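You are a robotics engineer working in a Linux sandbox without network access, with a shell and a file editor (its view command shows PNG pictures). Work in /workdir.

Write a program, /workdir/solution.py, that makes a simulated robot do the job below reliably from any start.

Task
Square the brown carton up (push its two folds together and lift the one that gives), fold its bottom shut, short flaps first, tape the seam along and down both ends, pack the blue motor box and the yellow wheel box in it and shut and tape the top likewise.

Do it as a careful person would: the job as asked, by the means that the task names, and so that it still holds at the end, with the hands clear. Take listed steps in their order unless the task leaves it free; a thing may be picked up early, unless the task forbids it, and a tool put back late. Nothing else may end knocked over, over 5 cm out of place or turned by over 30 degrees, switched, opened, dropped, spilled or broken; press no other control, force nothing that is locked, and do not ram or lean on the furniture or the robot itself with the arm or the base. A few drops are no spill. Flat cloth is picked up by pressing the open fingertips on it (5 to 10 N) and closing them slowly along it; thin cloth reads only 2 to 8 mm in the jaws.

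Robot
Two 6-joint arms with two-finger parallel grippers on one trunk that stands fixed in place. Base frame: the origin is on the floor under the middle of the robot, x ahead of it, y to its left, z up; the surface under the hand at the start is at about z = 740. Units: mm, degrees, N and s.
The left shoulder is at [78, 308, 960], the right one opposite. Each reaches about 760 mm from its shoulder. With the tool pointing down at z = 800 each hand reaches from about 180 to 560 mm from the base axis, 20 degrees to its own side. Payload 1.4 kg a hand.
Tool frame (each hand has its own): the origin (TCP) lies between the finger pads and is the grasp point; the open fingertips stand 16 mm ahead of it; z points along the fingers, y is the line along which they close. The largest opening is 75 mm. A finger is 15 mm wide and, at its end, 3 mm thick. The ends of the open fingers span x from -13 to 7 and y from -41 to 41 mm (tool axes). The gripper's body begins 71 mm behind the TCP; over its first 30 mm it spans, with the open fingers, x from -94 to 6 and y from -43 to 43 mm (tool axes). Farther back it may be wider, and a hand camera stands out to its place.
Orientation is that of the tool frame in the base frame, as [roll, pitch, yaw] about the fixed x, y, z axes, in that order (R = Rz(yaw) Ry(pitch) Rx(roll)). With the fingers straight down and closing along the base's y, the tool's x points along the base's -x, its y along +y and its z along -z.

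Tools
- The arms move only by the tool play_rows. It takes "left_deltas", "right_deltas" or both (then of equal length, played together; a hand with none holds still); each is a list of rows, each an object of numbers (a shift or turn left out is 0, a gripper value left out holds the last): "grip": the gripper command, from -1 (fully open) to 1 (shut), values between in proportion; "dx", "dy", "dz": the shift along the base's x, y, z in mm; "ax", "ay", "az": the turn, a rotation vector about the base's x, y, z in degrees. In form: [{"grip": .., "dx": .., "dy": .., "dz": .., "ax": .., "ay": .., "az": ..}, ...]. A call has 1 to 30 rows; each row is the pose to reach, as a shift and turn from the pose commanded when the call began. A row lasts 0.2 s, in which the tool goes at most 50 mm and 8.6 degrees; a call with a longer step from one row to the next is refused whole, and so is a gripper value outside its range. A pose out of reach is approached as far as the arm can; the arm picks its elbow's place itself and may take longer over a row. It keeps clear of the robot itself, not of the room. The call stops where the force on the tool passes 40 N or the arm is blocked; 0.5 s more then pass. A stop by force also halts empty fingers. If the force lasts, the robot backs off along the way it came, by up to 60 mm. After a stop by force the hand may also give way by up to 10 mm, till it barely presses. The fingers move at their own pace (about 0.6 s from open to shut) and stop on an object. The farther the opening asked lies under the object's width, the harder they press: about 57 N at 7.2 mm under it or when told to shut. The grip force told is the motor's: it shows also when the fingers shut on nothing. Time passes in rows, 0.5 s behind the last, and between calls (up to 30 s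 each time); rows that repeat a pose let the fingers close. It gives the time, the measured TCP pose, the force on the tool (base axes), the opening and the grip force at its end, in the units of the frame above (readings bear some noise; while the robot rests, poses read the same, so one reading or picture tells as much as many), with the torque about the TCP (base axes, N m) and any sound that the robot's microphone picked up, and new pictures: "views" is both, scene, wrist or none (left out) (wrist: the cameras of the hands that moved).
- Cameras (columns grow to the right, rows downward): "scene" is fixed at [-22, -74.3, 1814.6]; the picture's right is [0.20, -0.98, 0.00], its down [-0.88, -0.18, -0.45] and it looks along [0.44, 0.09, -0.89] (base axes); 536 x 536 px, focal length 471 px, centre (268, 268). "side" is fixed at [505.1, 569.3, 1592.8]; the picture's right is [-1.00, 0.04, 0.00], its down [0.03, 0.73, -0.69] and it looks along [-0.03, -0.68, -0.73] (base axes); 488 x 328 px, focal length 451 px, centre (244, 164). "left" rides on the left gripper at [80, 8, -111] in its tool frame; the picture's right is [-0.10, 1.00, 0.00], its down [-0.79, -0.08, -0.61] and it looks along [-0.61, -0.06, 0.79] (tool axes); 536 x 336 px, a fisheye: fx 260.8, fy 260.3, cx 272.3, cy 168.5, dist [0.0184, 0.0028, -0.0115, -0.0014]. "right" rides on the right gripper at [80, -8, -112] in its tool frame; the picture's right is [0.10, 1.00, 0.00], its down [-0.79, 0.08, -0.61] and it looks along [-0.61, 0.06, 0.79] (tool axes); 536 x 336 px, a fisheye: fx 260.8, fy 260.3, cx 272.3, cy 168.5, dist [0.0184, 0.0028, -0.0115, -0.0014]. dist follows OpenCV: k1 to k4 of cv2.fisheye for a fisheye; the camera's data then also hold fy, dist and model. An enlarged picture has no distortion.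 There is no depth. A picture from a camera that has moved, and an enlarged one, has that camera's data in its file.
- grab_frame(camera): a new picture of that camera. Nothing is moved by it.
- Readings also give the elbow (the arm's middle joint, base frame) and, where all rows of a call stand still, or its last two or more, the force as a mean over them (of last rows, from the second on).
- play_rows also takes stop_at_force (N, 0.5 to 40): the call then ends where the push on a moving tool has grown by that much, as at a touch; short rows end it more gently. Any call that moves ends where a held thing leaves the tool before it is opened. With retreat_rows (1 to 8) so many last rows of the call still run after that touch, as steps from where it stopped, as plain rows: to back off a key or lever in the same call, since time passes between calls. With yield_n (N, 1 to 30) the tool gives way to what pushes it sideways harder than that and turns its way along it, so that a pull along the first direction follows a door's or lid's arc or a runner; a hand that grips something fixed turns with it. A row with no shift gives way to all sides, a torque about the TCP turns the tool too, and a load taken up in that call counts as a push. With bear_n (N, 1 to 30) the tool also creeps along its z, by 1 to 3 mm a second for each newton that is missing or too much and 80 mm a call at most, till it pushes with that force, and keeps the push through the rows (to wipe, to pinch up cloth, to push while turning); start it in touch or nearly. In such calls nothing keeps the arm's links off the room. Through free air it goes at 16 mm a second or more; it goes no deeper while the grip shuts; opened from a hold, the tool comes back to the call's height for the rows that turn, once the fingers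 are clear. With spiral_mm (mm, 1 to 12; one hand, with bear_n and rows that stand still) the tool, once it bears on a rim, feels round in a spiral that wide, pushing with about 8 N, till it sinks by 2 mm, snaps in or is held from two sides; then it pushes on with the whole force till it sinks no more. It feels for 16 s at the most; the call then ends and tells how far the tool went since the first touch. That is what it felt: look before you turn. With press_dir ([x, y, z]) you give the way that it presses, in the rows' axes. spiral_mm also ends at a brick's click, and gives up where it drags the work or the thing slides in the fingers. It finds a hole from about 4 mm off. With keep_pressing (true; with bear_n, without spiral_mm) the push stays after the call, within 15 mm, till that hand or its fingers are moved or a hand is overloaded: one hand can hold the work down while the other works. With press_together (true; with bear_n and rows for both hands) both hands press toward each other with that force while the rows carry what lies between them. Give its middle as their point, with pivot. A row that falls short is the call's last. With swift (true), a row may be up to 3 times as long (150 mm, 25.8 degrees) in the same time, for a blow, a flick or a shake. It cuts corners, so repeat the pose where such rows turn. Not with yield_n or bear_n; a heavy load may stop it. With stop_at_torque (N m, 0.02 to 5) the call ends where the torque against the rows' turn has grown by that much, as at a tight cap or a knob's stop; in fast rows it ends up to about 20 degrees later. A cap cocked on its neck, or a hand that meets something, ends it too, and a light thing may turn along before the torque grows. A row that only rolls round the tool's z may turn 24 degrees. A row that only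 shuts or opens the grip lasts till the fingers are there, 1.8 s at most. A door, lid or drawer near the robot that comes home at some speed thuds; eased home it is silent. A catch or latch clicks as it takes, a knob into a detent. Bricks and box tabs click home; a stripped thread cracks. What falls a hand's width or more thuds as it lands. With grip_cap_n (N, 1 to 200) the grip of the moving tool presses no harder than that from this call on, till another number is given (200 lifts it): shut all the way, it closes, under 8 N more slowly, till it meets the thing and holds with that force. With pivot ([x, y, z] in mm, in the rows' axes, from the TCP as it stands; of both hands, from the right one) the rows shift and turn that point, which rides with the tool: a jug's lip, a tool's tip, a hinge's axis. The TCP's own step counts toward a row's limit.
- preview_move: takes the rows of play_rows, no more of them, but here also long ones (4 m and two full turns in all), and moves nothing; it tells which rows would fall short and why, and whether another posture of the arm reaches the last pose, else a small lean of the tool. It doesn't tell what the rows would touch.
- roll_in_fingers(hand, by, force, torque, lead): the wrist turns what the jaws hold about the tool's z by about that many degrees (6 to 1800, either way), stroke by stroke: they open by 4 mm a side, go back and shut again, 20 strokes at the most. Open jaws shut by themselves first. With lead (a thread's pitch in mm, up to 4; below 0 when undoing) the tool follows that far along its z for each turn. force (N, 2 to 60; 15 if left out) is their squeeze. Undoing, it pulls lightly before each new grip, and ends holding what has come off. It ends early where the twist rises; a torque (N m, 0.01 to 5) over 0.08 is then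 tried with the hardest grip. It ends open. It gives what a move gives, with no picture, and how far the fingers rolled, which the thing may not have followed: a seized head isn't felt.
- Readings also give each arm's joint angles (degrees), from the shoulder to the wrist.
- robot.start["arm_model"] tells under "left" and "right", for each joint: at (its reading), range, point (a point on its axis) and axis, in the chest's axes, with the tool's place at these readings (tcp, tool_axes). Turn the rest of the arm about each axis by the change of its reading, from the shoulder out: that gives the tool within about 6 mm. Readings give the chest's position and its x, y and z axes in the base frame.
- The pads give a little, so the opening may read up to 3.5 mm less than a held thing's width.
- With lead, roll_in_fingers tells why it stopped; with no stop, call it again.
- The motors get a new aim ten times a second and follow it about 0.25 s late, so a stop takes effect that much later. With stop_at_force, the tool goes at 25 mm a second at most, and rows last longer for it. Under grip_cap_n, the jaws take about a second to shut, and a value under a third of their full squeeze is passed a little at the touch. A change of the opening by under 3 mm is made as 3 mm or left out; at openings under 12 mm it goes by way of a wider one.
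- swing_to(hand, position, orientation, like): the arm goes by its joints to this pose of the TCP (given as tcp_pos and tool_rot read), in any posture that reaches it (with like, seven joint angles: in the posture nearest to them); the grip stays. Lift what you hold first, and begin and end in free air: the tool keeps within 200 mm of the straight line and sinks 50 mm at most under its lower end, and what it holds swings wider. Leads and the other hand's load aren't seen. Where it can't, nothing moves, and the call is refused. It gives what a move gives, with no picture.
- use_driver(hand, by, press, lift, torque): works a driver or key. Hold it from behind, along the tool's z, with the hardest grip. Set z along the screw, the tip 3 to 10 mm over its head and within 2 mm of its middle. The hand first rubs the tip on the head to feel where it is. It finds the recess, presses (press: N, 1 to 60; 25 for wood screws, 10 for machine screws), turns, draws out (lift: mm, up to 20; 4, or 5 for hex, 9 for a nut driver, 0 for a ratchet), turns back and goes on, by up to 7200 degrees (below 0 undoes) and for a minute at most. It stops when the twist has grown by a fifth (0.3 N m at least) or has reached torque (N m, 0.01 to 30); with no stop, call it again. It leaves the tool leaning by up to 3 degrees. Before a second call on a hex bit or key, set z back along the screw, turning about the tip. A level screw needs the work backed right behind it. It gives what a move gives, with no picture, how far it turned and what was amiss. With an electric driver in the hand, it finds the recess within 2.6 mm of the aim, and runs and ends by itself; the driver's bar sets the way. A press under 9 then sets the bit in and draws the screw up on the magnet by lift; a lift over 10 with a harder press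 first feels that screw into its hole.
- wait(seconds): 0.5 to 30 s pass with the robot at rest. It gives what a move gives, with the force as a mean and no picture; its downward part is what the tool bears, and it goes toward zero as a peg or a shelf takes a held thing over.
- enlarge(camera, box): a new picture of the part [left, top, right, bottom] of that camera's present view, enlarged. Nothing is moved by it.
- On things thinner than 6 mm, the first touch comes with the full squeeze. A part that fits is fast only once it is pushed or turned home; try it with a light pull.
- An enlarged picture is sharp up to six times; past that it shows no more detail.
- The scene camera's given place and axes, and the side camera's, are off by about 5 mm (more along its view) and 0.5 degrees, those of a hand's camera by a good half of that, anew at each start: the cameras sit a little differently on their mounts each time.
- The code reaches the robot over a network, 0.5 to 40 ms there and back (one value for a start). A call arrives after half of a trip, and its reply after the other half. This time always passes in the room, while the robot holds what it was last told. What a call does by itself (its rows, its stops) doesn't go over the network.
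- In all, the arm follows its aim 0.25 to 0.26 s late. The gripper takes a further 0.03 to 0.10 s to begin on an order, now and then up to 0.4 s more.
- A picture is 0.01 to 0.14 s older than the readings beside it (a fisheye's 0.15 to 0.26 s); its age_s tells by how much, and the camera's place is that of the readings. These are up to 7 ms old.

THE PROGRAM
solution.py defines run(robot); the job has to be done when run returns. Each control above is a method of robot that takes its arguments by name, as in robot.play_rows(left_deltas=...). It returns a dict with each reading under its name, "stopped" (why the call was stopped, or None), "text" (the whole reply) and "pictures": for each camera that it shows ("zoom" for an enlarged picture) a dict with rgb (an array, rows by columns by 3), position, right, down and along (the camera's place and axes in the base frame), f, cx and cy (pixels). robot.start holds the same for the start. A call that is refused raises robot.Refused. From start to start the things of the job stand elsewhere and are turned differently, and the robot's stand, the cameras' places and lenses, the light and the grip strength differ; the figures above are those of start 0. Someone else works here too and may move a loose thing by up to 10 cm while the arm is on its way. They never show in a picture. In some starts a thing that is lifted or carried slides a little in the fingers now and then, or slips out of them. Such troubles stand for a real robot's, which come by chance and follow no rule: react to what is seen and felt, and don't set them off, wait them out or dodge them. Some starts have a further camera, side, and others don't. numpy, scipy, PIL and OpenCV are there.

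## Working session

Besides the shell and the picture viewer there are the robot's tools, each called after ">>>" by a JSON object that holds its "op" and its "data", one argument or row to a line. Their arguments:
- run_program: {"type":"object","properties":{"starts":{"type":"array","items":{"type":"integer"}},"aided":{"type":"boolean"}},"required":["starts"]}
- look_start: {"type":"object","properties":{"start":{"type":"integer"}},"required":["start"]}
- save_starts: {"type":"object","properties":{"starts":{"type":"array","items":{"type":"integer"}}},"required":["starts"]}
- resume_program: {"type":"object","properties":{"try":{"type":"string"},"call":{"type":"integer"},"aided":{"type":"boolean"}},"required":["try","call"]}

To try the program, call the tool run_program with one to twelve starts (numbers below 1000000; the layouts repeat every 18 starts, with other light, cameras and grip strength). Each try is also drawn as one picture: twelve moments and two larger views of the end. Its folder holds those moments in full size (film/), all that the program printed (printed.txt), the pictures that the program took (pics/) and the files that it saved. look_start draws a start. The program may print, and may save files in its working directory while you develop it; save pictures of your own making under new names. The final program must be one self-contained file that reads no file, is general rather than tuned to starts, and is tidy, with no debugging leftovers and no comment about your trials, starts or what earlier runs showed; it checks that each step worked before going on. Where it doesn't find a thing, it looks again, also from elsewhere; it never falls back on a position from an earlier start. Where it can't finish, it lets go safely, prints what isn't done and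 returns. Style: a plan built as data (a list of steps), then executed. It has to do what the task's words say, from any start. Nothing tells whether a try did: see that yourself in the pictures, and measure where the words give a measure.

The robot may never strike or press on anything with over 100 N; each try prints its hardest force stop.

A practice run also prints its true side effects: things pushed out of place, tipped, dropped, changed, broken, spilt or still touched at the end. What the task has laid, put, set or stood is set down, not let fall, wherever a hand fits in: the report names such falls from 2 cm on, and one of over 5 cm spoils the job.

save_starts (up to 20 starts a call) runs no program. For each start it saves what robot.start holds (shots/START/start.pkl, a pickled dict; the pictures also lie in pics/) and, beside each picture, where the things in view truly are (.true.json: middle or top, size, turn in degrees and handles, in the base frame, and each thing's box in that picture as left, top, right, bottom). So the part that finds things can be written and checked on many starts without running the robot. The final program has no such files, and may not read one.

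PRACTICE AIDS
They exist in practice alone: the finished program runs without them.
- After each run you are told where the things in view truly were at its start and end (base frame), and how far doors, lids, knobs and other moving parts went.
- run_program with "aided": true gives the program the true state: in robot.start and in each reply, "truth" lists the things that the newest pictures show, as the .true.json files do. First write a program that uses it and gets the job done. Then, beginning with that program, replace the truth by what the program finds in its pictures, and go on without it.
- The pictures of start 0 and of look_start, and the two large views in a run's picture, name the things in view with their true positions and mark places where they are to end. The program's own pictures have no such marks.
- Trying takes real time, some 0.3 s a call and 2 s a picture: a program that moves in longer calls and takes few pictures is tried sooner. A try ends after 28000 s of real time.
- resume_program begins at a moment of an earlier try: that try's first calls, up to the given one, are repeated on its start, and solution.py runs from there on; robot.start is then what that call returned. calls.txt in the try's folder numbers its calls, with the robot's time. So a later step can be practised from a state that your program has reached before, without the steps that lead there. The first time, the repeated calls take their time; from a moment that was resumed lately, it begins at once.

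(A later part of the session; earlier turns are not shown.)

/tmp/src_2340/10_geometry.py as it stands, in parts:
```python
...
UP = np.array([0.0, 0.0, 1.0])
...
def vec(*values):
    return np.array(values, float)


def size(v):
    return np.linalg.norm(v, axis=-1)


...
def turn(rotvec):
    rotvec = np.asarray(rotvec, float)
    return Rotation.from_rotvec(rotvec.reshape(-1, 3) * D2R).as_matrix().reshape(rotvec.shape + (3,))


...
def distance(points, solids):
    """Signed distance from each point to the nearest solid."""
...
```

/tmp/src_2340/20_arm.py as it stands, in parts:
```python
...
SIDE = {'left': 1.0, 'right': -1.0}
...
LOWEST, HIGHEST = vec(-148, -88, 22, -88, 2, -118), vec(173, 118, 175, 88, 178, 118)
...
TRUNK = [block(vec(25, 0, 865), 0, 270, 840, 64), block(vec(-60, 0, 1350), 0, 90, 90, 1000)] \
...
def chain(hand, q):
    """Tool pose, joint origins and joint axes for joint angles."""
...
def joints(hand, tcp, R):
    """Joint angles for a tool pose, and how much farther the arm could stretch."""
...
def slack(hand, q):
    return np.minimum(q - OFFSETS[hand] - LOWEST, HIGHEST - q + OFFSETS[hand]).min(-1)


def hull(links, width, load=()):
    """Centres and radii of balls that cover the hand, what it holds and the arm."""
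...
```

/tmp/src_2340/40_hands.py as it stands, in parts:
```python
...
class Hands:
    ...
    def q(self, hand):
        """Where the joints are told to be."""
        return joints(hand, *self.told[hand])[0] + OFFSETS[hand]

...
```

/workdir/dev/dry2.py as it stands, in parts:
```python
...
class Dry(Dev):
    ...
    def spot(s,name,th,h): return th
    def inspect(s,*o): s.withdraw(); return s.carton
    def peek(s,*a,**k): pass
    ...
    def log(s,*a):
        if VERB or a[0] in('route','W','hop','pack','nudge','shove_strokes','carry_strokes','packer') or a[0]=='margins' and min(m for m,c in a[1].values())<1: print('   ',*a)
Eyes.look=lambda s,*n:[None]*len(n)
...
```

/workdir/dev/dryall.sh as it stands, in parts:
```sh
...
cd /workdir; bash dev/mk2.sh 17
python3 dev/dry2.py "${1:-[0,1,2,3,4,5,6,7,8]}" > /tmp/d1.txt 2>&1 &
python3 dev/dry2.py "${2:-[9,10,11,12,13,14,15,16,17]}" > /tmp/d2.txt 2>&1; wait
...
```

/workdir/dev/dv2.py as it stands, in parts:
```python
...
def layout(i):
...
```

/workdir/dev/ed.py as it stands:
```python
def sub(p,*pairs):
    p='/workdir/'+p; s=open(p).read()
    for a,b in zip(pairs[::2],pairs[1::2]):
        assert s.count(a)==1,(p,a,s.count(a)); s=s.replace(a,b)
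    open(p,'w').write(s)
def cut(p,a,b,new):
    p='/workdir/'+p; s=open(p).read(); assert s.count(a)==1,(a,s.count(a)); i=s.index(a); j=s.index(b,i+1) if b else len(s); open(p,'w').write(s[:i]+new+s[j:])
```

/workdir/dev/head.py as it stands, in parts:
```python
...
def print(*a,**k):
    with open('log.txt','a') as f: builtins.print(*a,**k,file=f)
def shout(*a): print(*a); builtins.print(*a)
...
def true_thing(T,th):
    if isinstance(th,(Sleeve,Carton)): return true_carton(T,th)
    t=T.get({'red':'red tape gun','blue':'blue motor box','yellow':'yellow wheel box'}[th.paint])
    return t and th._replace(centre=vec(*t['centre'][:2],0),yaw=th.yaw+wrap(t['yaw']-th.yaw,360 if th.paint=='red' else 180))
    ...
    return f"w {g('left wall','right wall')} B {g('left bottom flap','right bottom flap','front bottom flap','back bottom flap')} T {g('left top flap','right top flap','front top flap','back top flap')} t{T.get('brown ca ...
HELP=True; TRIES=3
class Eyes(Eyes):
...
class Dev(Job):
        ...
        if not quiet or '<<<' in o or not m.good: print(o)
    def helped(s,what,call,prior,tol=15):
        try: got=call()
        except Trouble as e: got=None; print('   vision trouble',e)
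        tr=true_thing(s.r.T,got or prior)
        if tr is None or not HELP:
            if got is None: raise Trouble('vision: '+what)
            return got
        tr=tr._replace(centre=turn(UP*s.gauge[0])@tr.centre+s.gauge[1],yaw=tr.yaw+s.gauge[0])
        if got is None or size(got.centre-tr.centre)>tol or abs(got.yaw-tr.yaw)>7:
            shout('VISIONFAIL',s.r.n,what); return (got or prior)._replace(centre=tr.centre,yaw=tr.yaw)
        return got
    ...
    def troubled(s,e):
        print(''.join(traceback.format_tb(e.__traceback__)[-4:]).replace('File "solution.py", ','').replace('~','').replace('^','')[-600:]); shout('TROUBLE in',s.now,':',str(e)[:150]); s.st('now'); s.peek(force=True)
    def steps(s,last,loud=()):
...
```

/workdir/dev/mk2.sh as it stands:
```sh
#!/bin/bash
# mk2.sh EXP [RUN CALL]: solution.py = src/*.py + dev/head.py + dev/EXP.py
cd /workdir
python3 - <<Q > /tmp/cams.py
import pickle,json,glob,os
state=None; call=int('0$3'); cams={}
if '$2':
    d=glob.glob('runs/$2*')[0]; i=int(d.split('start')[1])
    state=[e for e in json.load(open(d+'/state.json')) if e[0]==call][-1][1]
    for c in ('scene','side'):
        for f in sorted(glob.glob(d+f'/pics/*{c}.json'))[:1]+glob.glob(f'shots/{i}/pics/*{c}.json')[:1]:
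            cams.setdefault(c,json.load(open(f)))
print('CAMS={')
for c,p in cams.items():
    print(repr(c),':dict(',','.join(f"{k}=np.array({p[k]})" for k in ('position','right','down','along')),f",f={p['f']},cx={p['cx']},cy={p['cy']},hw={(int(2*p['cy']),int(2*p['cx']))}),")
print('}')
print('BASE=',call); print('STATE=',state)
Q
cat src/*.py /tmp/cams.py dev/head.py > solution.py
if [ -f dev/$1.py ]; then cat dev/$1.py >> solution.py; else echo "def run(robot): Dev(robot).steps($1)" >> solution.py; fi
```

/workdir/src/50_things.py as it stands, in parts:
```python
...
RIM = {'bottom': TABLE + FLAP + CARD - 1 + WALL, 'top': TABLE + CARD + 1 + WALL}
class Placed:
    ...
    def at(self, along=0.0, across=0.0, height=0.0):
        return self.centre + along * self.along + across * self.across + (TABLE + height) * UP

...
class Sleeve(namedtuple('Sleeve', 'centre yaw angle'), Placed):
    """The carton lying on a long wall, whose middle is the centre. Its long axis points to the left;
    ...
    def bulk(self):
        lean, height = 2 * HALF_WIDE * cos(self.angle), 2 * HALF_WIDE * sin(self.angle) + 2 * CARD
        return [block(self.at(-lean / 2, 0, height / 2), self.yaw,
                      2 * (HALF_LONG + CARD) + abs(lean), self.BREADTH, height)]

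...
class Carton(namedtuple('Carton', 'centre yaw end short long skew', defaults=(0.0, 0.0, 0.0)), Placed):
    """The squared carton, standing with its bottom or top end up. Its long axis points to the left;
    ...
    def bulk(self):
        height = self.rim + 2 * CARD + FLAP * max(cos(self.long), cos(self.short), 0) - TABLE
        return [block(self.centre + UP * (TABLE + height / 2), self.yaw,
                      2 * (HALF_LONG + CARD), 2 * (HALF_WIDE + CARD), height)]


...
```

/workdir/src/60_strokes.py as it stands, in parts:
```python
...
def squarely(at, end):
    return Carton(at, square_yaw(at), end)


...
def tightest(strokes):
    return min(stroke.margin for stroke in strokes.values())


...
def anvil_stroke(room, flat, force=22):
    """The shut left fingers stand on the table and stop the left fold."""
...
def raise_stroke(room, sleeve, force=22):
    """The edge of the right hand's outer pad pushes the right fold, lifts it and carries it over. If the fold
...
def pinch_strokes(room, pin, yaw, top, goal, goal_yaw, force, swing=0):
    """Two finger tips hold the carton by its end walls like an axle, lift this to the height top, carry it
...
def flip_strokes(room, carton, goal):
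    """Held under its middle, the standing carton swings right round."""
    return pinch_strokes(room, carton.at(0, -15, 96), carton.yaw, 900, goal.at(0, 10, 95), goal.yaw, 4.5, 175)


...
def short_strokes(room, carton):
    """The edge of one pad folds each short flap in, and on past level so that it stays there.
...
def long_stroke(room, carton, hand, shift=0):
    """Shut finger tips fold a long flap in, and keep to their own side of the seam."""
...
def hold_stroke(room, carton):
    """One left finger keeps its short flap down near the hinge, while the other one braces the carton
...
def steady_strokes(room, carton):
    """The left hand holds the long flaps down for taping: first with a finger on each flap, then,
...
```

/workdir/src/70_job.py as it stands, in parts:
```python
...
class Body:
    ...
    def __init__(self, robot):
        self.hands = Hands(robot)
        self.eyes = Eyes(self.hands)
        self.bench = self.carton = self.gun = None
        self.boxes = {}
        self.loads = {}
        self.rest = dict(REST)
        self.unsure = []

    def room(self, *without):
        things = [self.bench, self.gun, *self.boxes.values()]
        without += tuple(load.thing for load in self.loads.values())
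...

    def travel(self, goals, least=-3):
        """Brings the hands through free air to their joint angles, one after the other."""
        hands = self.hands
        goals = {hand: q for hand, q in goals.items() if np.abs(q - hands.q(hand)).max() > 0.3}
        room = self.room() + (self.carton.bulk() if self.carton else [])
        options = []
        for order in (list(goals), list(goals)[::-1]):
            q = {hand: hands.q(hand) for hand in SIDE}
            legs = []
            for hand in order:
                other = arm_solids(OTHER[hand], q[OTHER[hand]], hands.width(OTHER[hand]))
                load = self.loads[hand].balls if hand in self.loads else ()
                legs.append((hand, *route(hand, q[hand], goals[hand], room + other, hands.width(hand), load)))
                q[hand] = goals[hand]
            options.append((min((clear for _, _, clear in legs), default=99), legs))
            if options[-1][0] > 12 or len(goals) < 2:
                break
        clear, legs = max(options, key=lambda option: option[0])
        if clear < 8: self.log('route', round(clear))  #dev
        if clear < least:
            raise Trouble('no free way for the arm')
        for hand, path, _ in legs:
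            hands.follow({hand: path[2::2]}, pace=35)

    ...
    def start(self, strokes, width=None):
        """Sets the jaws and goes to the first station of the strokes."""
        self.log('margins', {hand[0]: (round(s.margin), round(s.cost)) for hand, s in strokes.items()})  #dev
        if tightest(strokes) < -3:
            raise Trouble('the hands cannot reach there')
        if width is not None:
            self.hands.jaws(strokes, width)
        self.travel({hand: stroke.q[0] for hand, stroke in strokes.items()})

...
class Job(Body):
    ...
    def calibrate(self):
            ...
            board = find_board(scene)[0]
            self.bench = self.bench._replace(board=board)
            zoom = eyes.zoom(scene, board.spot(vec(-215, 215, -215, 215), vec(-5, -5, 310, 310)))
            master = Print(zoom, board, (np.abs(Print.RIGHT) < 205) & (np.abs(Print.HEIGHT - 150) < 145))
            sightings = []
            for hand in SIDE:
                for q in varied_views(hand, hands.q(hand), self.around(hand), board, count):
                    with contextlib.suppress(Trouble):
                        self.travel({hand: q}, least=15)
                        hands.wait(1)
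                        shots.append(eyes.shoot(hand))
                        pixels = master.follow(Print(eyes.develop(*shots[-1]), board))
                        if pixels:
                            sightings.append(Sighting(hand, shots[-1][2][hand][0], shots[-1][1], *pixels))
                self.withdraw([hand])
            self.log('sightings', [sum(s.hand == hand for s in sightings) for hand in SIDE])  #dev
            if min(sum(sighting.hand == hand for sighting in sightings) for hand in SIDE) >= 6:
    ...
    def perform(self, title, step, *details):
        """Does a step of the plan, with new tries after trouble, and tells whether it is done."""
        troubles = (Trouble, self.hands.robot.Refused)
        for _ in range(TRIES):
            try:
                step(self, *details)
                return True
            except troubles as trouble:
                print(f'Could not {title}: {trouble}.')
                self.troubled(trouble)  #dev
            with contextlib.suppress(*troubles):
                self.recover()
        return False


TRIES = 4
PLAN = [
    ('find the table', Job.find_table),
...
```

```bash
cd /workdir; cat > /tmp/e.py <<'E'
exec(open('/workdir/dev/ed.py').read())
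sub('src/60_strokes.py',"""    \"\"\"Held under its middle, the standing carton swings right round.\"\"\"
    return pinch_strokes(room, carton.at(0, -15, 96), carton.yaw, 900, goal.at(0, 10, 95), goal.yaw, 4.5, 175)
""","""    \"\"\"Held under its middle, the standing carton swings right round. The wrists spin along as far as they can.\"\"\"
    for swing in (175, 130, 80, 0):
        strokes = pinch_strokes(room, carton.at(0, -15, 96), carton.yaw, 900, goal.at(0, 10, 95), goal.yaw, 4.5, swing)
        if tightest(strokes) > 4:
            break
    return strokes
""")
sub('src/70_job.py',"""        if tightest(strokes) < -3:""","""        if tightest(strokes) < -self.leeway:""",
"""        self.unsure = []

    def room""","""        self.unsure = []
        self.leeway = 3

    def room""",
"""    def travel(self, goals, least=-3):""","""    def travel(self, goals, least=0):""",
"        if clear < least:","        if clear < least - self.leeway:",
"self.travel({hand: q}, least=15)","self.travel({hand: q}, least=18)",
"""        \"\"\"Does a step of the plan, with new tries after trouble, and tells whether it is done.\"\"\"""",
"""        \"\"\"Does a step of the plan and tells whether it is done. After trouble it tries again, and then
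        takes more of the margin that the strokes are planned with.\"\"\"""",
"        for _ in range(TRIES):\n","        for self.leeway in LEEWAYS:\n",
"TRIES = 4\n","LEEWAYS = 3, 6, 10, 14\n")
sub('dev/head.py',"HELP=True; TRIES=3","HELP=True")
sub('dev/dry2.py',"min(m for m,c in a[1].values())<1: print('   ',*a)","min(m for m,c in a[1].values())<3: print('   ',k,*a)")
E
python3 /tmp/e.py; cat > /tmp/a.py <<'E'
exec(open('/workdir/dev/dv2.py').read())
def why(hand,s,room,solids=()):
    L=chain(hand,s.q); sl=slack(hand,s.q); k=sl.argmin(); j=np.minimum(s.q[k]-LOWEST,HIGHEST-s.q[k]).argmin()
    far=[(distance(c,room)-r).min() for c,r in (hull(chain(hand,q),w) for q,w in zip(s.q,s.widths))]
    near=[(distance(c,solids)-r).min() for c,r in (hull(chain(hand,q),w) for q,w in zip(s.q,s.widths))]
    st=joints(hand,L.tcp,L.R)[1]
    return f'm{s.margin:.0f} slack {sl.min():.0f}@{k}j{j+1} stretch {0.6*st.min():.0f}@{st.argmin()} room {min(far):.0f}@{np.argmin(far)}'
for i,W,ty,O in ((1,(504,-100),138,(459,-130,72)),(6,(504,-136),136,(474,-166,69)),(7,(456,-52),131,(426,83,96)),(3,(396,-88),131,(351,92,101)),(4,(336,-196),119,(336,44,92))):
    bench,flat,gun,boxes=layout(i); room=TRUNK+bench.bulk(); W=vec(*W,0); print(i)
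    o=Sleeve(vec(*O[:2],0),O[2],2)
    print('  anvil',why('left',anvil_stroke(room,o),room),' raise',why('right',raise_stroke(room,o),room))
    for end in RIM:
        c=squarely(W,end); S=short_strokes(room,c); print('  short',end,[why(h,S[h],room) for h in SIDE])
        c=Carton(W,ty,end); print('  long',end,[why(h,long_stroke(room,c,h,0 if end=='bottom' else 60 if h=='left' else 80),room) for h in SIDE])
        print('  steady',[why('left',s,room) for s in steady_strokes(room,c)], 'hold',why('left',hold_stroke(room,c),room))
E
python3 /tmp/a.py
```

```text
1
  anvil m12 slack 24@9j3 stretch 12@9 room 54@0  raise m12 slack 12@19j4 stretch 41@16 room 36@2
  short bottom ['m-0 slack 25@12j3 stretch 13@12 room 42@12', 'm2 slack 12@12j4 stretch 22@12 room 55@11']
  long bottom ['m8 slack 22@0j3 stretch 11@0 room 46@10', 'm12 slack 38@0j5 stretch 79@12 room 64@0']
  steady ['m51 slack 59@0j3 stretch 51@0 room 50@3', 'm29 slack 33@0j5 stretch 29@4 room 49@2'] hold m43 slack 43@0j4 stretch 58@0 room 55@3
  short top ['m9 slack 22@10j3 stretch 11@10 room 45@14', 'm2 slack 29@12j4 stretch 38@12 room 55@10']
  long top ['m11 slack 23@0j5 stretch 12@0 room 46@10', 'm12 slack 13@0j3 stretch 126@12 room 42@0']
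  steady ['m45 slack 69@0j3 stretch 67@0 room 44@3', 'm33 slack 33@0j5 stretch 38@4 room 50@3'] hold m50 slack 60@0j4 stretch 77@2 room 49@7
6
  anvil m12 slack 24@9j3 stretch 12@9 room 52@0  raise m13 slack 13@19j4 stretch 41@19 room 37@2
  short bottom ['m-1 slack 0@12j3 stretch 1@12 room 43@9', 'm2 slack 14@12j4 stretch 29@12 room 56@11']
  long bottom ['m6 slack 20@0j3 stretch 9@0 room 44@10', 'm12 slack 35@0j5 stretch 87@13 room 63@0']
  steady ['m43 slack 53@0j3 stretch 43@0 room 47@3', 'm23 slack 34@0j5 stretch 23@4 room 47@2'] hold m43 slack 43@0j4 stretch 50@2 room 50@7
  short top ['m8 slack 22@12j3 stretch 11@12 room 44@6', 'm2 slack 31@12j4 stretch 44@12 room 56@10']
  long top ['m10 slack 23@0j3 stretch 11@0 room 44@10', 'm12 slack 13@0j3 stretch 131@12 room 43@0']
  steady ['m43 slack 62@0j3 stretch 56@0 room 42@3', 'm30 slack 35@0j5 stretch 30@4 room 47@4'] hold m47 slack 60@0j4 stretch 66@2 room 46@7
7
  anvil m24 slack 24@9j4 stretch 56@9 room 54@9  raise m21 slack 24@0j4 stretch 21@16 room 40@16
  short bottom ['m1 slack 10@12j4 stretch 12@12 room 44@12', 'm2 slack 16@12j4 stretch 35@12 room 51@12']
  long bottom ['m7 slack 21@0j5 stretch 10@0 room 51@10', 'm12 slack 27@0j3 stretch 94@12 room 43@0']
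  steady ['m60 slack 60@3j3 stretch 76@0 room 62@3', 'm27 slack 27@0j5 stretch 37@4 room 52@2'] hold m39 slack 39@0j4 stretch 70@0 room 62@3
  short top ['m13 slack 24@12j4 stretch 18@12 room 43@13', 'm2 slack 33@12j4 stretch 52@12 room 51@12']
  long top ['m11 slack 22@13j4 stretch 13@0 room 50@10', 'm11 slack 12@0j3 stretch 132@12 room 24@0']
  steady ['m55 slack 55@3j3 stretch 98@0 room 53@3', 'm27 slack 27@0j5 stretch 44@4 room 52@3'] hold m55 slack 55@0j4 stretch 99@2 room 56@3
3
  anvil m30 slack 30@9j4 stretch 101@9 room 53@9  raise m19 slack 19@19j4 stretch 24@16 room 40@16
  short bottom ['m2 slack 9@12j4 stretch 13@12 room 41@12', 'm2 slack 21@0j4 stretch 72@0 room 59@12']
  long bottom ['m11 slack 17@0j5 stretch 11@13 room 47@13', 'm12 slack 23@0j3 stretch 116@13 room 26@0']
  steady ['m56 slack 56@3j3 stretch 84@0 room 64@3', 'm30 slack 30@0j5 stretch 58@4 room 52@2'] hold m40 slack 40@0j4 stretch 83@0 room 66@3
  short top ['m13 slack 30@12j4 stretch 31@12 room 41@12', 'm2 slack 38@0j4 stretch 96@12 room 55@12']
  long top ['m12 slack 15@0j4 stretch 18@0 room 47@10', 'm10 slack 12@0j3 stretch 167@12 room 15@10']
  steady ['m50 slack 50@3j3 stretch 106@0 room 55@3', 'm31 slack 31@0j5 stretch 72@4 room 48@2'] hold m55 slack 55@0j4 stretch 114@2 room 60@3
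4
  anvil m30 slack 30@9j4 stretch 93@9 room 40@9  raise m22 slack 22@19j4 stretch 48@16 room 43@16
  short bottom ['m0 slack 13@12j4 stretch 8@12 room 41@10', 'm2 slack 11@0j4 stretch 95@0 room 52@1']
  long bottom ['m9 slack 20@0j5 stretch 12@0 room 43@13', 'm10 slack 13@0j2 stretch 133@13 room 6@10']
  steady ['m58 slack 66@0j3 stretch 63@0 room 42@3', 'm32 slack 32@0j5 stretch 39@4 room 43@2'] hold m43 slack 43@0j4 stretch 67@0 room 59@3
  short top ['m11 slack 26@12j3 stretch 14@12 room 40@8', 'm2 slack 25@0j4 stretch 138@0 room 17@1']
  long top ['m11 slack 23@0j5 stretch 13@0 room 33@0', 'm8 slack 14@10j3 stretch 180@13 room 5@10']
  steady ['m52 slack 64@3j3 stretch 82@0 room 39@3', 'm33 slack 33@0j5 stretch 50@4 room 41@2'] hold m52 slack 59@0j4 stretch 91@2 room 52@3
```

```bash
cd /workdir; cat > /tmp/e.py <<'E'
exec(open('/workdir/dev/ed.py').read())
cut('dev/head.py',"    def helped(s","    def inspect(s",'''    def helped(s,what,call,prior,tol=15):
        got=call(); tr=true_thing(s.r.T,got)
        if tr is not None:
            tr=tr._replace(centre=turn(UP*s.gauge[0])@tr.centre+s.gauge[1],yaw=tr.yaw+s.gauge[0])
            if size(got.centre-tr.centre)>tol or abs(got.yaw-tr.yaw)>(7 if got.paint=='card' else 16): print('VISIONFAIL',s.r.n,what)
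        return got
''')
sub('dev/head.py',"shout('TROUBLE in',s.now,':',str(e)[:150]);","print('TROUBLE in',s.now,':',str(e)[:150]);")
E
python3 /tmp/e.py; bash dev/mk2.sh "17,loud=(9,15)"; python3 dev/dry2.py '[4]' | tail -4
```

```text
    12 pack yellow wheel box ('left', 180, 0, 0, 0, 0)
    13 carry_strokes
    13 margins {'l': (11, 4), 'r': (2, 31)}
dry 64 s, robot 877 s
```

>>> {"op": "run_program", "data": {
  "starts": [18,19,20,21,22,24,25,26,28,32,33,34],
  "aided": true
}}

```text
start 18: the program ran to its end; ended at 742 s after 375 calls; force stops 0; side effects: none; picture: runs/068_start18/film.png
truly, at the start (base frame, mm): blue motor box middle [668.0, -21.0, 764.0], turned -43.0 degrees; brown carton inside top [480.0, -139.0, 828.0], turned -136.0 degrees; yellow wheel box middle [592.0, 81.0, 760.0], turned -133.0 degrees; brown carton back wall middle [390.0, -290.0, 752.0], turned to 178.0 degrees (shut 90.0, open 0.0); brown carton back bottom flap middle [324.0, -223.0, 752.0], turned to 0.0 degrees (shut 90.0, open 0.0); brown carton right bottom flap middle [302.0, -250.0, 745.0], turned to -0.0 degrees (shut 90.0, open 0.0); brown carton back top flap middle [455.0, -357.0, 752.0], turned to 0.0 degrees (shut 90.0, open 0.0); brown carton front bottom flap middle [446.0, -104.0, 742.0], turned to 0.0 degrees (shut 90.0, open 0.0); brown carton left wall middle [536.0, -147.0, 749.0], turned to 2.0 degrees (shut 90.0, open 0.0); brown carton left bottom flap middle [473.0, -82.0, 749.0], turned to 0.0 degrees (shut 90.0, open 0.0); brown carton front top flap middle [577.0, -238.0, 742.0], turned to 0.0 degrees (shut 90.0, open 0.0); brown carton left top flap middle [599.0, -211.0, 749.0], turned to 0.0 degrees (shut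 90.0, open 0.0); red tape gun middle [183.0, -499.0, 769.0], turned -27.0 degrees; leaflet middle [669.0, -372.0, 873.0], turned -132.0 degrees
truly, at the end (base frame, mm): brown carton middle [387.0, -77.0, 876.0], turned -101.0 degrees; blue motor box middle [426.0, -572.0, 764.0], turned -38.0 degrees; brown carton inside top [473.0, -93.0, 921.0], turned -101.0 degrees; yellow wheel box middle [203.0, -699.0, 760.0], turned 129.0 degrees; red tape gun middle [183.0, -499.0, 769.0], turned -27.0 degrees; brown carton right wall middle [450.0, -212.0, 876.0], turned to 89.9 degrees (shut 90.0, open 0.0); brown carton right bottom flap middle [458.0, -170.0, 919.0], turned to 96.1 degrees (shut 90.0, open 0.0); brown carton front bottom flap middle [388.0, -77.0, 970.0], turned to 1.3 degrees (shut 90.0, open 0.0); brown carton right top flap middle [450.0, -212.0, 787.0], turned to -0.1 degrees (shut 90.0, open 0.0); brown carton left wall middle [495.0, 27.0, 876.0], turned to 89.9 degrees (shut 90.0, open 0.0); brown carton left bottom flap middle [487.0, -15.0, 919.0], turned to 96.3 degrees (shut 90.0, open 0.0); brown carton front top flap middle [388.0, -77.0, 783.0], turned to 0.3 degrees (shut 90.0, open 0.0); brown carton back bottom flap middle [558.0, -109.0, 970.0], turned to 0.4 degrees (shut 90.0, open 0.0); brown carton left top flap middle [495.0, 27.0, 787.0], turned to 0.0 degrees (shut 90.0, open 0.0); brown carton back wall middle [558.0, -109.0, 876.0], turned to 90.1 degrees (shut 90.0, open 0.0); leaflet middle [669.0, -372.0, 873.0], turned -132.0 degrees
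truly, parts that move: brown carton back wall turns from 90 (shut) to 0 (open) degrees: 178 at the start, 45 to 178 on the way, 90.1 at the end; brown carton back bottom flap turns from 90 (shut) to 0 (open) degrees: 0 at the start, 0 to 0.5 on the way, 0.4 at the end; brown carton right bottom flap turns from 90 (shut) to 0 (open) degrees: -0 at the start, -0.1 to 157 on the way, 96.1 at the end; brown carton back top flap turns from 90 (shut) to 0 (open) degrees: 0 at the start, 0 to 1.7 on the way, 1.3 at the end; brown carton front bottom flap turns from 90 (shut) to 0 (open) degrees: 0 at the start, -0.9 to 1.4 on the way, 1.3 at the end; brown carton left wall turns from 90 (shut) to 0 (open) degrees: 2 at the start, 2 to 135.1 on the way, 89.9 at the end; brown carton left bottom flap turns from 90 (shut) to 0 (open) degrees: 0 at the start, 0 to 157.4 on the way, 96.3 at the end; brown carton front top flap turns from 90 (shut) to 0 (open) degrees: 0 at the start, 0 to 1.2 on the way, 0.3 at the end
GAVE UP in 7

start 19: the program ran to its end; ended at 696 s after 365 calls; force stops 0; side effects: none; picture: runs/068_start19/film.png
truly, at the start (base frame, mm): brown carton middle [507.0, -263.0, 742.0], turned -132.0 degrees; blue motor box middle [625.0, -92.0, 764.0], turned -8.0 degrees; brown carton inside top [474.0, -233.0, 828.0], turned -132.0 degrees; yellow wheel box middle [694.0, 45.0, 760.0], turned 60.0 degrees; brown carton back bottom flap middle [324.0, -326.0, 752.0], turned to 0.0 degrees (shut 90.0, open 0.0); brown carton right bottom flap middle [303.0, -355.0, 745.0], turned to -0.0 degrees (shut 90.0, open 0.0); brown carton back wall middle [393.0, -389.0, 752.0], turned to 178.0 degrees (shut 90.0, open 0.0);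 brown carton front bottom flap middle [438.0, -200.0, 742.0], turned to 0.0 degrees (shut 90.0, open 0.0); brown carton left bottom flap middle [464.0, -177.0, 749.0], turned to 0.0 degrees (shut 90.0, open 0.0); brown carton left wall middle [531.0, -237.0, 749.0], turned to 2.0 degrees (shut 90.0, open 0.0); brown carton back top flap middle [463.0, -452.0, 752.0], turned to 0.0 degrees (shut 90.0, open 0.0); brown carton front top flap middle [577.0, -326.0, 742.0], turned to 0.0 degrees (shut 90.0, open 0.0); brown carton left top flap middle [597.0, -297.0, 749.0], turned to 0.0 degrees (shut 90.0, open 0.0)
truly, at the end (base frame, mm): brown carton middle [416.0, -120.0, 876.0], turned -104.0 degrees; blue motor box middle [23.0, -628.0, 764.0], turned -116.0 degrees; brown carton inside top [500.0, -141.0, 921.0], turned -104.0 degrees; yellow wheel box middle [199.0, -774.0, 760.0], turned -73.0 degrees; brown carton right wall middle [471.0, -260.0, 876.0], turned to 89.5 degrees (shut 90.0, open 0.0); brown carton right bottom flap middle [481.0, -218.0, 917.0], turned to 98.4 degrees (shut 90.0, open 0.0); brown carton front bottom flap middle [417.0, -120.0, 970.0], turned to 1.5 degrees (shut 90.0, open 0.0); brown carton right top flap middle [471.0, -260.0, 787.0], turned to -0.1 degrees (shut 90.0, open 0.0); red tape gun middle [302.0, -644.0, 769.0], turned -45.0 degrees; brown carton left wall middle [529.0, -23.0, 876.0], turned to 89.5 degrees (shut 90.0, open 0.0); brown carton front top flap middle [416.0, -120.0, 783.0], turned to -0.1 degrees (shut 90.0, open 0.0); brown carton back bottom flap middle [584.0, -163.0, 970.0], turned to 0.0 degrees (shut 90.0, open 0.0); brown carton left bottom flap middle [519.0, -65.0, 925.0], turned to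 88.2 degrees (shut 90.0, open 0.0); brown carton back wall middle [584.0, -163.0, 876.0], turned to 90.5 degrees (shut 90.0, open 0.0); brown carton left top flap middle [529.0, -23.0, 787.0], turned to 0.0 degrees (shut 90.0, open 0.0)
truly, parts that move: brown carton back bottom flap turns from 90 (shut) to 0 (open) degrees: 0 at the start, 0 to 0 on the way, 0 at the end; brown carton right bottom flap turns from 90 (shut) to 0 (open) degrees: -0 at the start, -0 to 160.9 on the way, 98.4 at the end; brown carton back wall turns from 90 (shut) to 0 (open) degrees: 178 at the start, 45 to 178 on the way, 90.5 at the end; brown carton front bottom flap turns from 90 (shut) to 0 (open) degrees: 0 at the start, -0.4 to 1.5 on the way, 1.5 at the end; brown carton left bottom flap turns from 90 (shut) to 0 (open) degrees: 0 at the start, 0 to 144.8 on the way, 88.2 at the end; brown carton left wall turns from 90 (shut) to 0 (open) degrees: 2 at the start, 2 to 135.1 on the way, 89.5 at the end; brown carton back top flap turns from 90 (shut) to 0 (open) degrees: 0 at the start, 0 to 1.1 on the way, 1.1 at the end; brown carton front top flap turns from 90 (shut) to 0 (open) degrees: 0 at the start, -0.1 to 0.4 on the way, -0.1 at the end
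GAVE UP in 7

start 20: the program ran to its end; ended at 684 s after 356 calls; force stops 0; side effects: none; picture: runs/068_start20/film.png
truly, at the start (base frame, mm): brown carton middle [340.0, -203.0, 742.0], turned -132.0 degrees; blue motor box middle [653.0, -31.0, 764.0], turned 40.0 degrees; brown carton inside top [307.0, -173.0, 828.0], turned -132.0 degrees; yellow wheel box middle [446.0, -21.0, 760.0], turned 86.0 degrees; brown carton back wall middle [225.0, -328.0, 752.0], turned to 178.0 degrees (shut 90.0, open 0.0); brown carton back top flap middle [294.0, -392.0, 752.0], turned to 0.0 degrees (shut 90.0, open 0.0); brown carton back bottom flap middle [156.0, -265.0, 752.0], turned to 0.0 degrees (shut 90.0, open 0.0); brown carton right top flap middle [268.0, -415.0, 745.0], turned to -0.0 degrees (shut 90.0, open 0.0); brown carton left wall middle [364.0, -177.0, 749.0], turned to 2.0 degrees (shut 90.0, open 0.0); brown carton front top flap middle [409.0, -266.0, 742.0], turned to 0.0 degrees (shut 90.0, open 0.0); brown carton front bottom flap middle [271.0, -140.0, 742.0], turned to 0.0 degrees (shut 90.0, open 0.0); brown carton left top flap middle [430.0, -238.0, 749.0], turned to 0.0 degrees (shut 90.0, open 0.0); brown carton left bottom flap middle [297.0, -116.0, 749.0], turned to 0.0 degrees (shut 90.0, open 0.0); leaflet middle [543.0, -439.0, 873.0], turned -136.0 degrees; red tape gun middle [110.0, -522.0, 769.0], turned -55.0 degrees
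truly, at the end (base frame, mm): brown carton middle [367.0, -29.0, 876.0], turned -96.0 degrees; blue motor box middle [51.0, -723.0, 764.0], turned -71.0 degrees; brown carton inside top [454.0, -38.0, 921.0], turned -96.0 degrees; yellow wheel box middle [299.0, -643.0, 760.0], turned -54.0 degrees; brown carton right wall middle [441.0, -162.0, 876.0], turned to 87.7 degrees (shut 90.0, open 0.0); brown carton right bottom flap middle [447.0, -120.0, 914.0], turned to 102.6 degrees (shut 90.0, open 0.0); brown carton left wall middle [466.0, 80.0, 876.0], turned to 87.7 degrees (shut 90.0, open 0.0); red tape gun middle [110.0, -522.0, 769.0], turned -55.0 degrees; brown carton left bottom flap middle [460.0, 38.0, 914.0], turned to 102.3 degrees (shut 90.0, open 0.0); brown carton front bottom flap middle [367.0, -29.0, 970.0], turned to -1.3 degrees (shut 90.0, open 0.0); brown carton right top flap middle [441.0, -162.0, 787.0], turned to 0.7 degrees (shut 90.0, open 0.0); leaflet middle [561.0, -454.0, 873.0], turned -140.0 degrees; brown carton left top flap middle [466.0, 80.0, 787.0], turned to -0.0 degrees (shut 90.0, open 0.0); brown carton back bottom flap middle [541.0, -53.0, 970.0], turned to -1.4 degrees (shut 90.0, open 0.0); brown carton front top flap middle [368.0, -29.0, 783.0], turned to 1.0 degrees (shut 90.0, open 0.0); brown carton back wall middle [539.0, -53.0, 876.0], turned to 92.3 degrees (shut 90.0, open 0.0)
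truly, parts that move: brown carton back wall turns from 90 (shut) to 0 (open) degrees: 178 at the start, 45 to 178 on the way, 92.3 at the end; brown carton back top flap turns from 90 (shut) to 0 (open) degrees: 0 at the start, -1.4 to 1.5 on the way, 0.5 at the end; brown carton back bottom flap turns from 90 (shut) to 0 (open) degrees: 0 at the start, -1.5 to 0.5 on the way, -1.4 at the end; brown carton right top flap turns from 90 (shut) to 0 (open) degrees: -0 at the start, -0 to 0.8 on the way, 0.7 at the end; brown carton left wall turns from 90 (shut) to 0 (open) degrees: 2 at the start, 2 to 135 on the way, 87.7 at the end; brown carton front top flap turns from 90 (shut) to 0 (open) degrees: 0 at the start, 0 to 1 on the way, 1 at the end; brown carton front bottom flap turns from 90 (shut) to 0 (open) degrees: 0 at the start, -1.5 to 1 on the way, -1.3 at the end; brown carton left top flap turns from 90 (shut) to 0 (open) degrees: 0 at the start, 0 to 0 on the way, -0 at the end
GAVE UP in 7

start 21: the program ran to its end; ended at 956 s after 527 calls; force stops 0; side effects: none; picture: runs/068_start21/film.png
truly, at the start (base frame, mm): brown carton middle [383.0, 92.0, 742.0], turned -109.0 degrees; blue motor box middle [518.0, 289.0, 764.0], turned 74.0 degrees; brown carton inside top [341.0, 107.0, 828.0], turned -109.0 degrees; yellow wheel box middle [270.0, 397.0, 760.0], turned 15.0 degrees; red tape gun middle [401.0, -357.0, 769.0], turned 24.0 degrees; brown carton left bottom flap middle [309.0, 155.0, 749.0], turned to 0.0 degrees (shut 90.0, open 0.0); brown carton right top flap middle [402.0, -131.0, 745.0], turned to -0.0 degrees (shut 90.0, open 0.0); brown carton right wall middle [317.0, -102.0, 745.0], turned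 to 2.0 degrees (shut 90.0, open 0.0); brown carton back top flap middle [417.0, -99.0, 752.0], turned to 0.0 degrees (shut 90.0, open 0.0); brown carton front bottom flap middle [294.0, 123.0, 742.0], turned to 0.0 degrees (shut 90.0, open 0.0); brown carton back wall middle [328.0, -68.0, 752.0], turned to 178.0 degrees (shut 90.0, open 0.0); brown carton left wall middle [395.0, 126.0, 749.0], turned to 2.0 degrees (shut 90.0, open 0.0); brown carton right bottom flap middle [232.0, -73.0, 745.0], turned to -0.0 degrees (shut 90.0, open 0.0); brown carton back bottom flap middle [239.0, -38.0, 752.0], turned to 0.0 degrees (shut 90.0, open 0.0); brown carton left top flap middle [480.0, 96.0, 749.0], turned to 0.0 degrees (shut 90.0, open 0.0); brown carton front top flap middle [472.0, 62.0, 742.0], turned to 0.0 degrees (shut 90.0, open 0.0)
truly, at the end (base frame, mm): brown carton middle [374.0, -245.0, 876.0], turned -50.0 degrees; blue motor box middle [518.0, 289.0, 764.0], turned 74.0 degrees; brown carton inside top [440.0, -189.0, 921.0], turned -50.0 degrees; yellow wheel box middle [270.0, 397.0, 760.0], turned 15.0 degrees; brown carton left bottom flap middle [390.0, -133.0, 923.0], turned to 90.4 degrees (shut 90.0, open 0.0); brown carton left wall middle [364.0, -99.0, 876.0], turned to 87.8 degrees (shut 90.0, open 0.0); brown carton back bottom flap middle [478.0, -166.0, 927.0], turned to 90.3 degrees (shut 90.0, open 0.0); brown carton back wall middle [511.0, -138.0, 876.0], turned to 92.2 degrees (shut 90.0, open 0.0); brown carton front bottom flap middle [407.0, -217.0, 927.0], turned to 90.2 degrees (shut 90.0, open 0.0); brown carton left top flap middle [364.0, -99.0, 787.0], turned to 0.6 degrees (shut 90.0, open 0.0); brown carton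 back top flap middle [510.0, -139.0, 783.0], turned to 1.2 degrees (shut 90.0, open 0.0); red tape gun middle [385.0, 139.0, 769.0], turned -177.0 degrees; brown carton right bottom flap middle [495.0, -251.0, 920.0], turned to 93.9 degrees (shut 90.0, open 0.0); leaflet middle [669.0, 1.0, 873.0], turned -87.0 degrees; brown carton right wall middle [521.0, -285.0, 876.0], turned to 87.8 degrees (shut 90.0, open 0.0); brown carton front top flap middle [374.0, -246.0, 783.0], turned to -0.6 degrees (shut 90.0, open 0.0)
truly, parts that move: brown carton left bottom flap turns from 90 (shut) to 0 (open) degrees: 0 at the start, 0 to 148.5 on the way, 90.4 at the end; brown carton right top flap turns from 90 (shut) to 0 (open) degrees: -0 at the start, -0 to -0 on the way, -0 at the end; brown carton right wall turns from 90 (shut) to 0 (open) degrees: 2 at the start, 2 to 135 on the way, 87.8 at the end; brown carton back top flap turns from 90 (shut) to 0 (open) degrees: 0 at the start, -0.1 to 1.9 on the way, 1.2 at the end; brown carton front bottom flap turns from 90 (shut) to 0 (open) degrees: 0 at the start, -1.5 to 90.3 on the way, 90.2 at the end; brown carton back wall turns from 90 (shut) to 0 (open) degrees: 178 at the start, 45 to 178 on the way, 92.2 at the end; brown carton left wall turns from 90 (shut) to 0 (open) degrees: 2 at the start, 2 to 135 on the way, 87.8 at the end; brown carton right bottom flap turns from 90 (shut) to 0 (open) degrees: -0 at the start, -0.1 to 155.4 on the way, 93.9 at the end
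GAVE UP in 9

start 22: the program ran to its end; ended at 1975 s after 1027 calls; force stops 0; side effects: none; picture: runs/068_start22/film.png
truly, at the start (base frame, mm): brown carton middle [260.0, 2.0, 742.0], turned -67.0 degrees; blue motor box middle [407.0, 360.0, 764.0], turned -66.0 degrees; brown carton inside top [219.0, -15.0, 828.0], turned -67.0 degrees; yellow wheel box middle [312.0, 227.0, 760.0], turned -31.0 degrees; red tape gun middle [371.0, -413.0, 769.0], turned 11.0 degrees; brown carton right bottom flap middle [258.0, -222.0, 745.0], turned to -0.0 degrees (shut 90.0, open 0.0); brown carton back bottom flap middle [240.0, -191.0, 752.0], turned to 0.0 degrees (shut 90.0, open 0.0); brown carton back wall middle [327.0, -154.0, 752.0], turned to 178.0 degrees (shut 90.0, open 0.0); brown carton left top flap middle [329.0, 70.0, 749.0], turned to 0.0 degrees (shut 90.0, open 0.0); brown carton back top flap middle [413.0, -117.0, 752.0], turned to 0.0 degrees (shut 90.0, open 0.0); brown carton front top flap middle [346.0, 39.0, 742.0], turned to 0.0 degrees (shut 90.0, open 0.0); brown carton left wall middle [246.0, 34.0, 749.0], turned to 2.0 degrees (shut 90.0, open 0.0); leaflet middle [595.0, -90.0, 873.0], turned -88.0 degrees; brown carton front bottom flap middle [173.0, -35.0, 742.0], turned to 0.0 degrees (shut 90.0, open 0.0); brown carton left bottom flap middle [163.0, -1.0, 749.0], turned to 0.0 degrees (shut 90.0, open 0.0)
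truly, at the end (base frame, mm): brown carton middle [260.0, -137.0, 876.0], turned -101.0 degrees; blue motor box middle [407.0, 360.0, 764.0], turned -66.0 degrees; brown carton inside top [345.0, -154.0, 921.0], turned -101.0 degrees; yellow wheel box middle [283.0, 404.0, 760.0], turned 25.0 degrees; brown carton right wall middle [311.0, -300.0, 876.0], turned to 70.3 degrees (shut 90.0, open 0.0); brown carton right bottom flap middle [311.0, -299.0, 966.0], turned to 1.5 degrees (shut 90.0, open 0.0); red tape gun middle [371.0, -413.0, 769.0], turned 11.0 degrees; brown carton right top flap middle [311.0, -300.0, 787.0], turned to 0.7 degrees (shut 90.0, open 0.0); brown carton left bottom flap middle [359.0, -63.0, 966.0], turned to 1.5 degrees (shut 90.0, open 0.0); brown carton left wall middle [359.0, -62.0, 876.0], turned to 70.3 degrees (shut 90.0, open 0.0); brown carton back wall middle [410.0, -225.0, 876.0], turned to 109.7 degrees (shut 90.0, open 0.0); brown carton back bottom flap middle [410.0, -225.0, 970.0], turned to -0.3 degrees (shut 90.0, open 0.0); brown carton front bottom flap middle [260.0, -137.0, 970.0], turned to -0.5 degrees (shut 90.0, open 0.0); brown carton back top flap middle [409.0, -225.0, 783.0], turned to 0.3 degrees (shut 90.0, open 0.0); brown carton left top flap middle [359.0, -61.0, 787.0], turned to -0.3 degrees (shut 90.0, open 0.0); brown carton front top flap middle [261.0, -137.0, 783.0], turned to 0.7 degrees (shut 90.0, open 0.0)
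truly, parts that move: brown carton right bottom flap turns from 90 (shut) to 0 (open) degrees: -0 at the start, -0 to 3.7 on the way, 1.5 at the end; brown carton back bottom flap turns from 90 (shut) to 0 (open) degrees: 0 at the start, -0.4 to 0 on the way, -0.3 at the end; brown carton back wall turns from 90 (shut) to 0 (open) degrees: 178 at the start, 45 to 178 on the way, 109.7 at the end; brown carton left top flap turns from 90 (shut) to 0 (open) degrees: 0 at the start, -0.3 to 8.4 on the way, -0.3 at the end; brown carton back top flap turns from 90 (shut) to 0 (open) degrees: 0 at the start, -2.9 to 0.5 on the way, 0.3 at the end; brown carton front top flap turns from 90 (shut) to 0 (open) degrees: 0 at the start, -0.4 to 4.4 on the way, 0.7 at the end; brown carton left wall turns from 90 (shut) to 0 (open) degrees: 2 at the start, 2 to 135 on the way, 70.3 at the end; brown carton front bottom flap turns from 90 (shut) to 0 (open) degrees: 0 at the start, -0.8 to 0.5 on the way, -0.5 at the end
GAVE UP in 7

start 24: the program ran to its end; ended at 676 s after 342 calls; force stops 0; side effects: none; picture: runs/068_start24/film.png
truly, at the start (base frame, mm): brown carton middle [506.0, -244.0, 742.0], turned -135.0 degrees; blue motor box middle [684.0, -140.0, 764.0], turned -2.0 degrees; brown carton inside top [474.0, -212.0, 828.0], turned -135.0 degrees; yellow wheel box middle [595.0, -11.0, 760.0], turned -154.0 degrees; brown carton back bottom flap middle [319.0, -298.0, 752.0], turned to 0.0 degrees (shut 90.0, open 0.0); brown carton right bottom flap middle [297.0, -325.0, 745.0], turned to -0.0 degrees (shut 90.0, open 0.0); brown carton back wall middle [385.0, -364.0, 752.0], turned to 178.0 degrees (shut 90.0, open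 0.0); brown carton front bottom flap middle [439.0, -178.0, 742.0], turned to 0.0 degrees (shut 90.0, open 0.0); brown carton left bottom flap middle [467.0, -156.0, 749.0], turned to 0.0 degrees (shut 90.0, open 0.0); brown carton back top flap middle [452.0, -430.0, 752.0], turned to 0.0 degrees (shut 90.0, open 0.0); brown carton left wall middle [530.0, -219.0, 749.0], turned to 2.0 degrees (shut 90.0, open 0.0); red tape gun middle [218.0, -566.0, 769.0], turned -35.0 degrees; brown carton front top flap middle [572.0, -310.0, 742.0], turned to 0.0 degrees (shut 90.0, open 0.0); brown carton left top flap middle [594.0, -283.0, 749.0], turned to 0.0 degrees (shut 90.0, open 0.0)
truly, at the end (base frame, mm): brown carton middle [417.0, -114.0, 876.0], turned -106.0 degrees; blue motor box middle [231.0, -731.0, 764.0], turned -26.0 degrees; brown carton inside top [500.0, -137.0, 921.0], turned -106.0 degrees; yellow wheel box middle [132.0, -728.0, 760.0], turned 101.0 degrees; brown carton right wall middle [467.0, -257.0, 876.0], turned to 88.5 degrees (shut 90.0, open 0.0); brown carton right bottom flap middle [479.0, -216.0, 917.0], turned to 98.7 degrees (shut 90.0, open 0.0); red tape gun middle [218.0, -566.0, 769.0], turned -35.0 degrees; brown carton front bottom flap middle [418.0, -114.0, 970.0], turned to 1.4 degrees (shut 90.0, open 0.0); brown carton right top flap middle [466.0, -257.0, 787.0], turned to -0.0 degrees (shut 90.0, open 0.0); brown carton left wall middle [533.0, -22.0, 876.0], turned to 88.5 degrees (shut 90.0, open 0.0); brown carton left bottom flap middle [520.0, -63.0, 926.0], turned to 86.2 degrees (shut 90.0, open 0.0); brown carton back bottom flap middle [584.0, -165.0, 970.0], turned to -1.4 degrees (shut 90.0, open 0.0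); brown carton front top flap middle [417.0, -114.0, 783.0], turned to 1.0 degrees (shut 90.0, open 0.0); brown carton back wall middle [583.0, -165.0, 876.0], turned to 91.5 degrees (shut 90.0, open 0.0); brown carton left top flap middle [533.0, -22.0, 787.0], turned to 0.0 degrees (shut 90.0, open 0.0)
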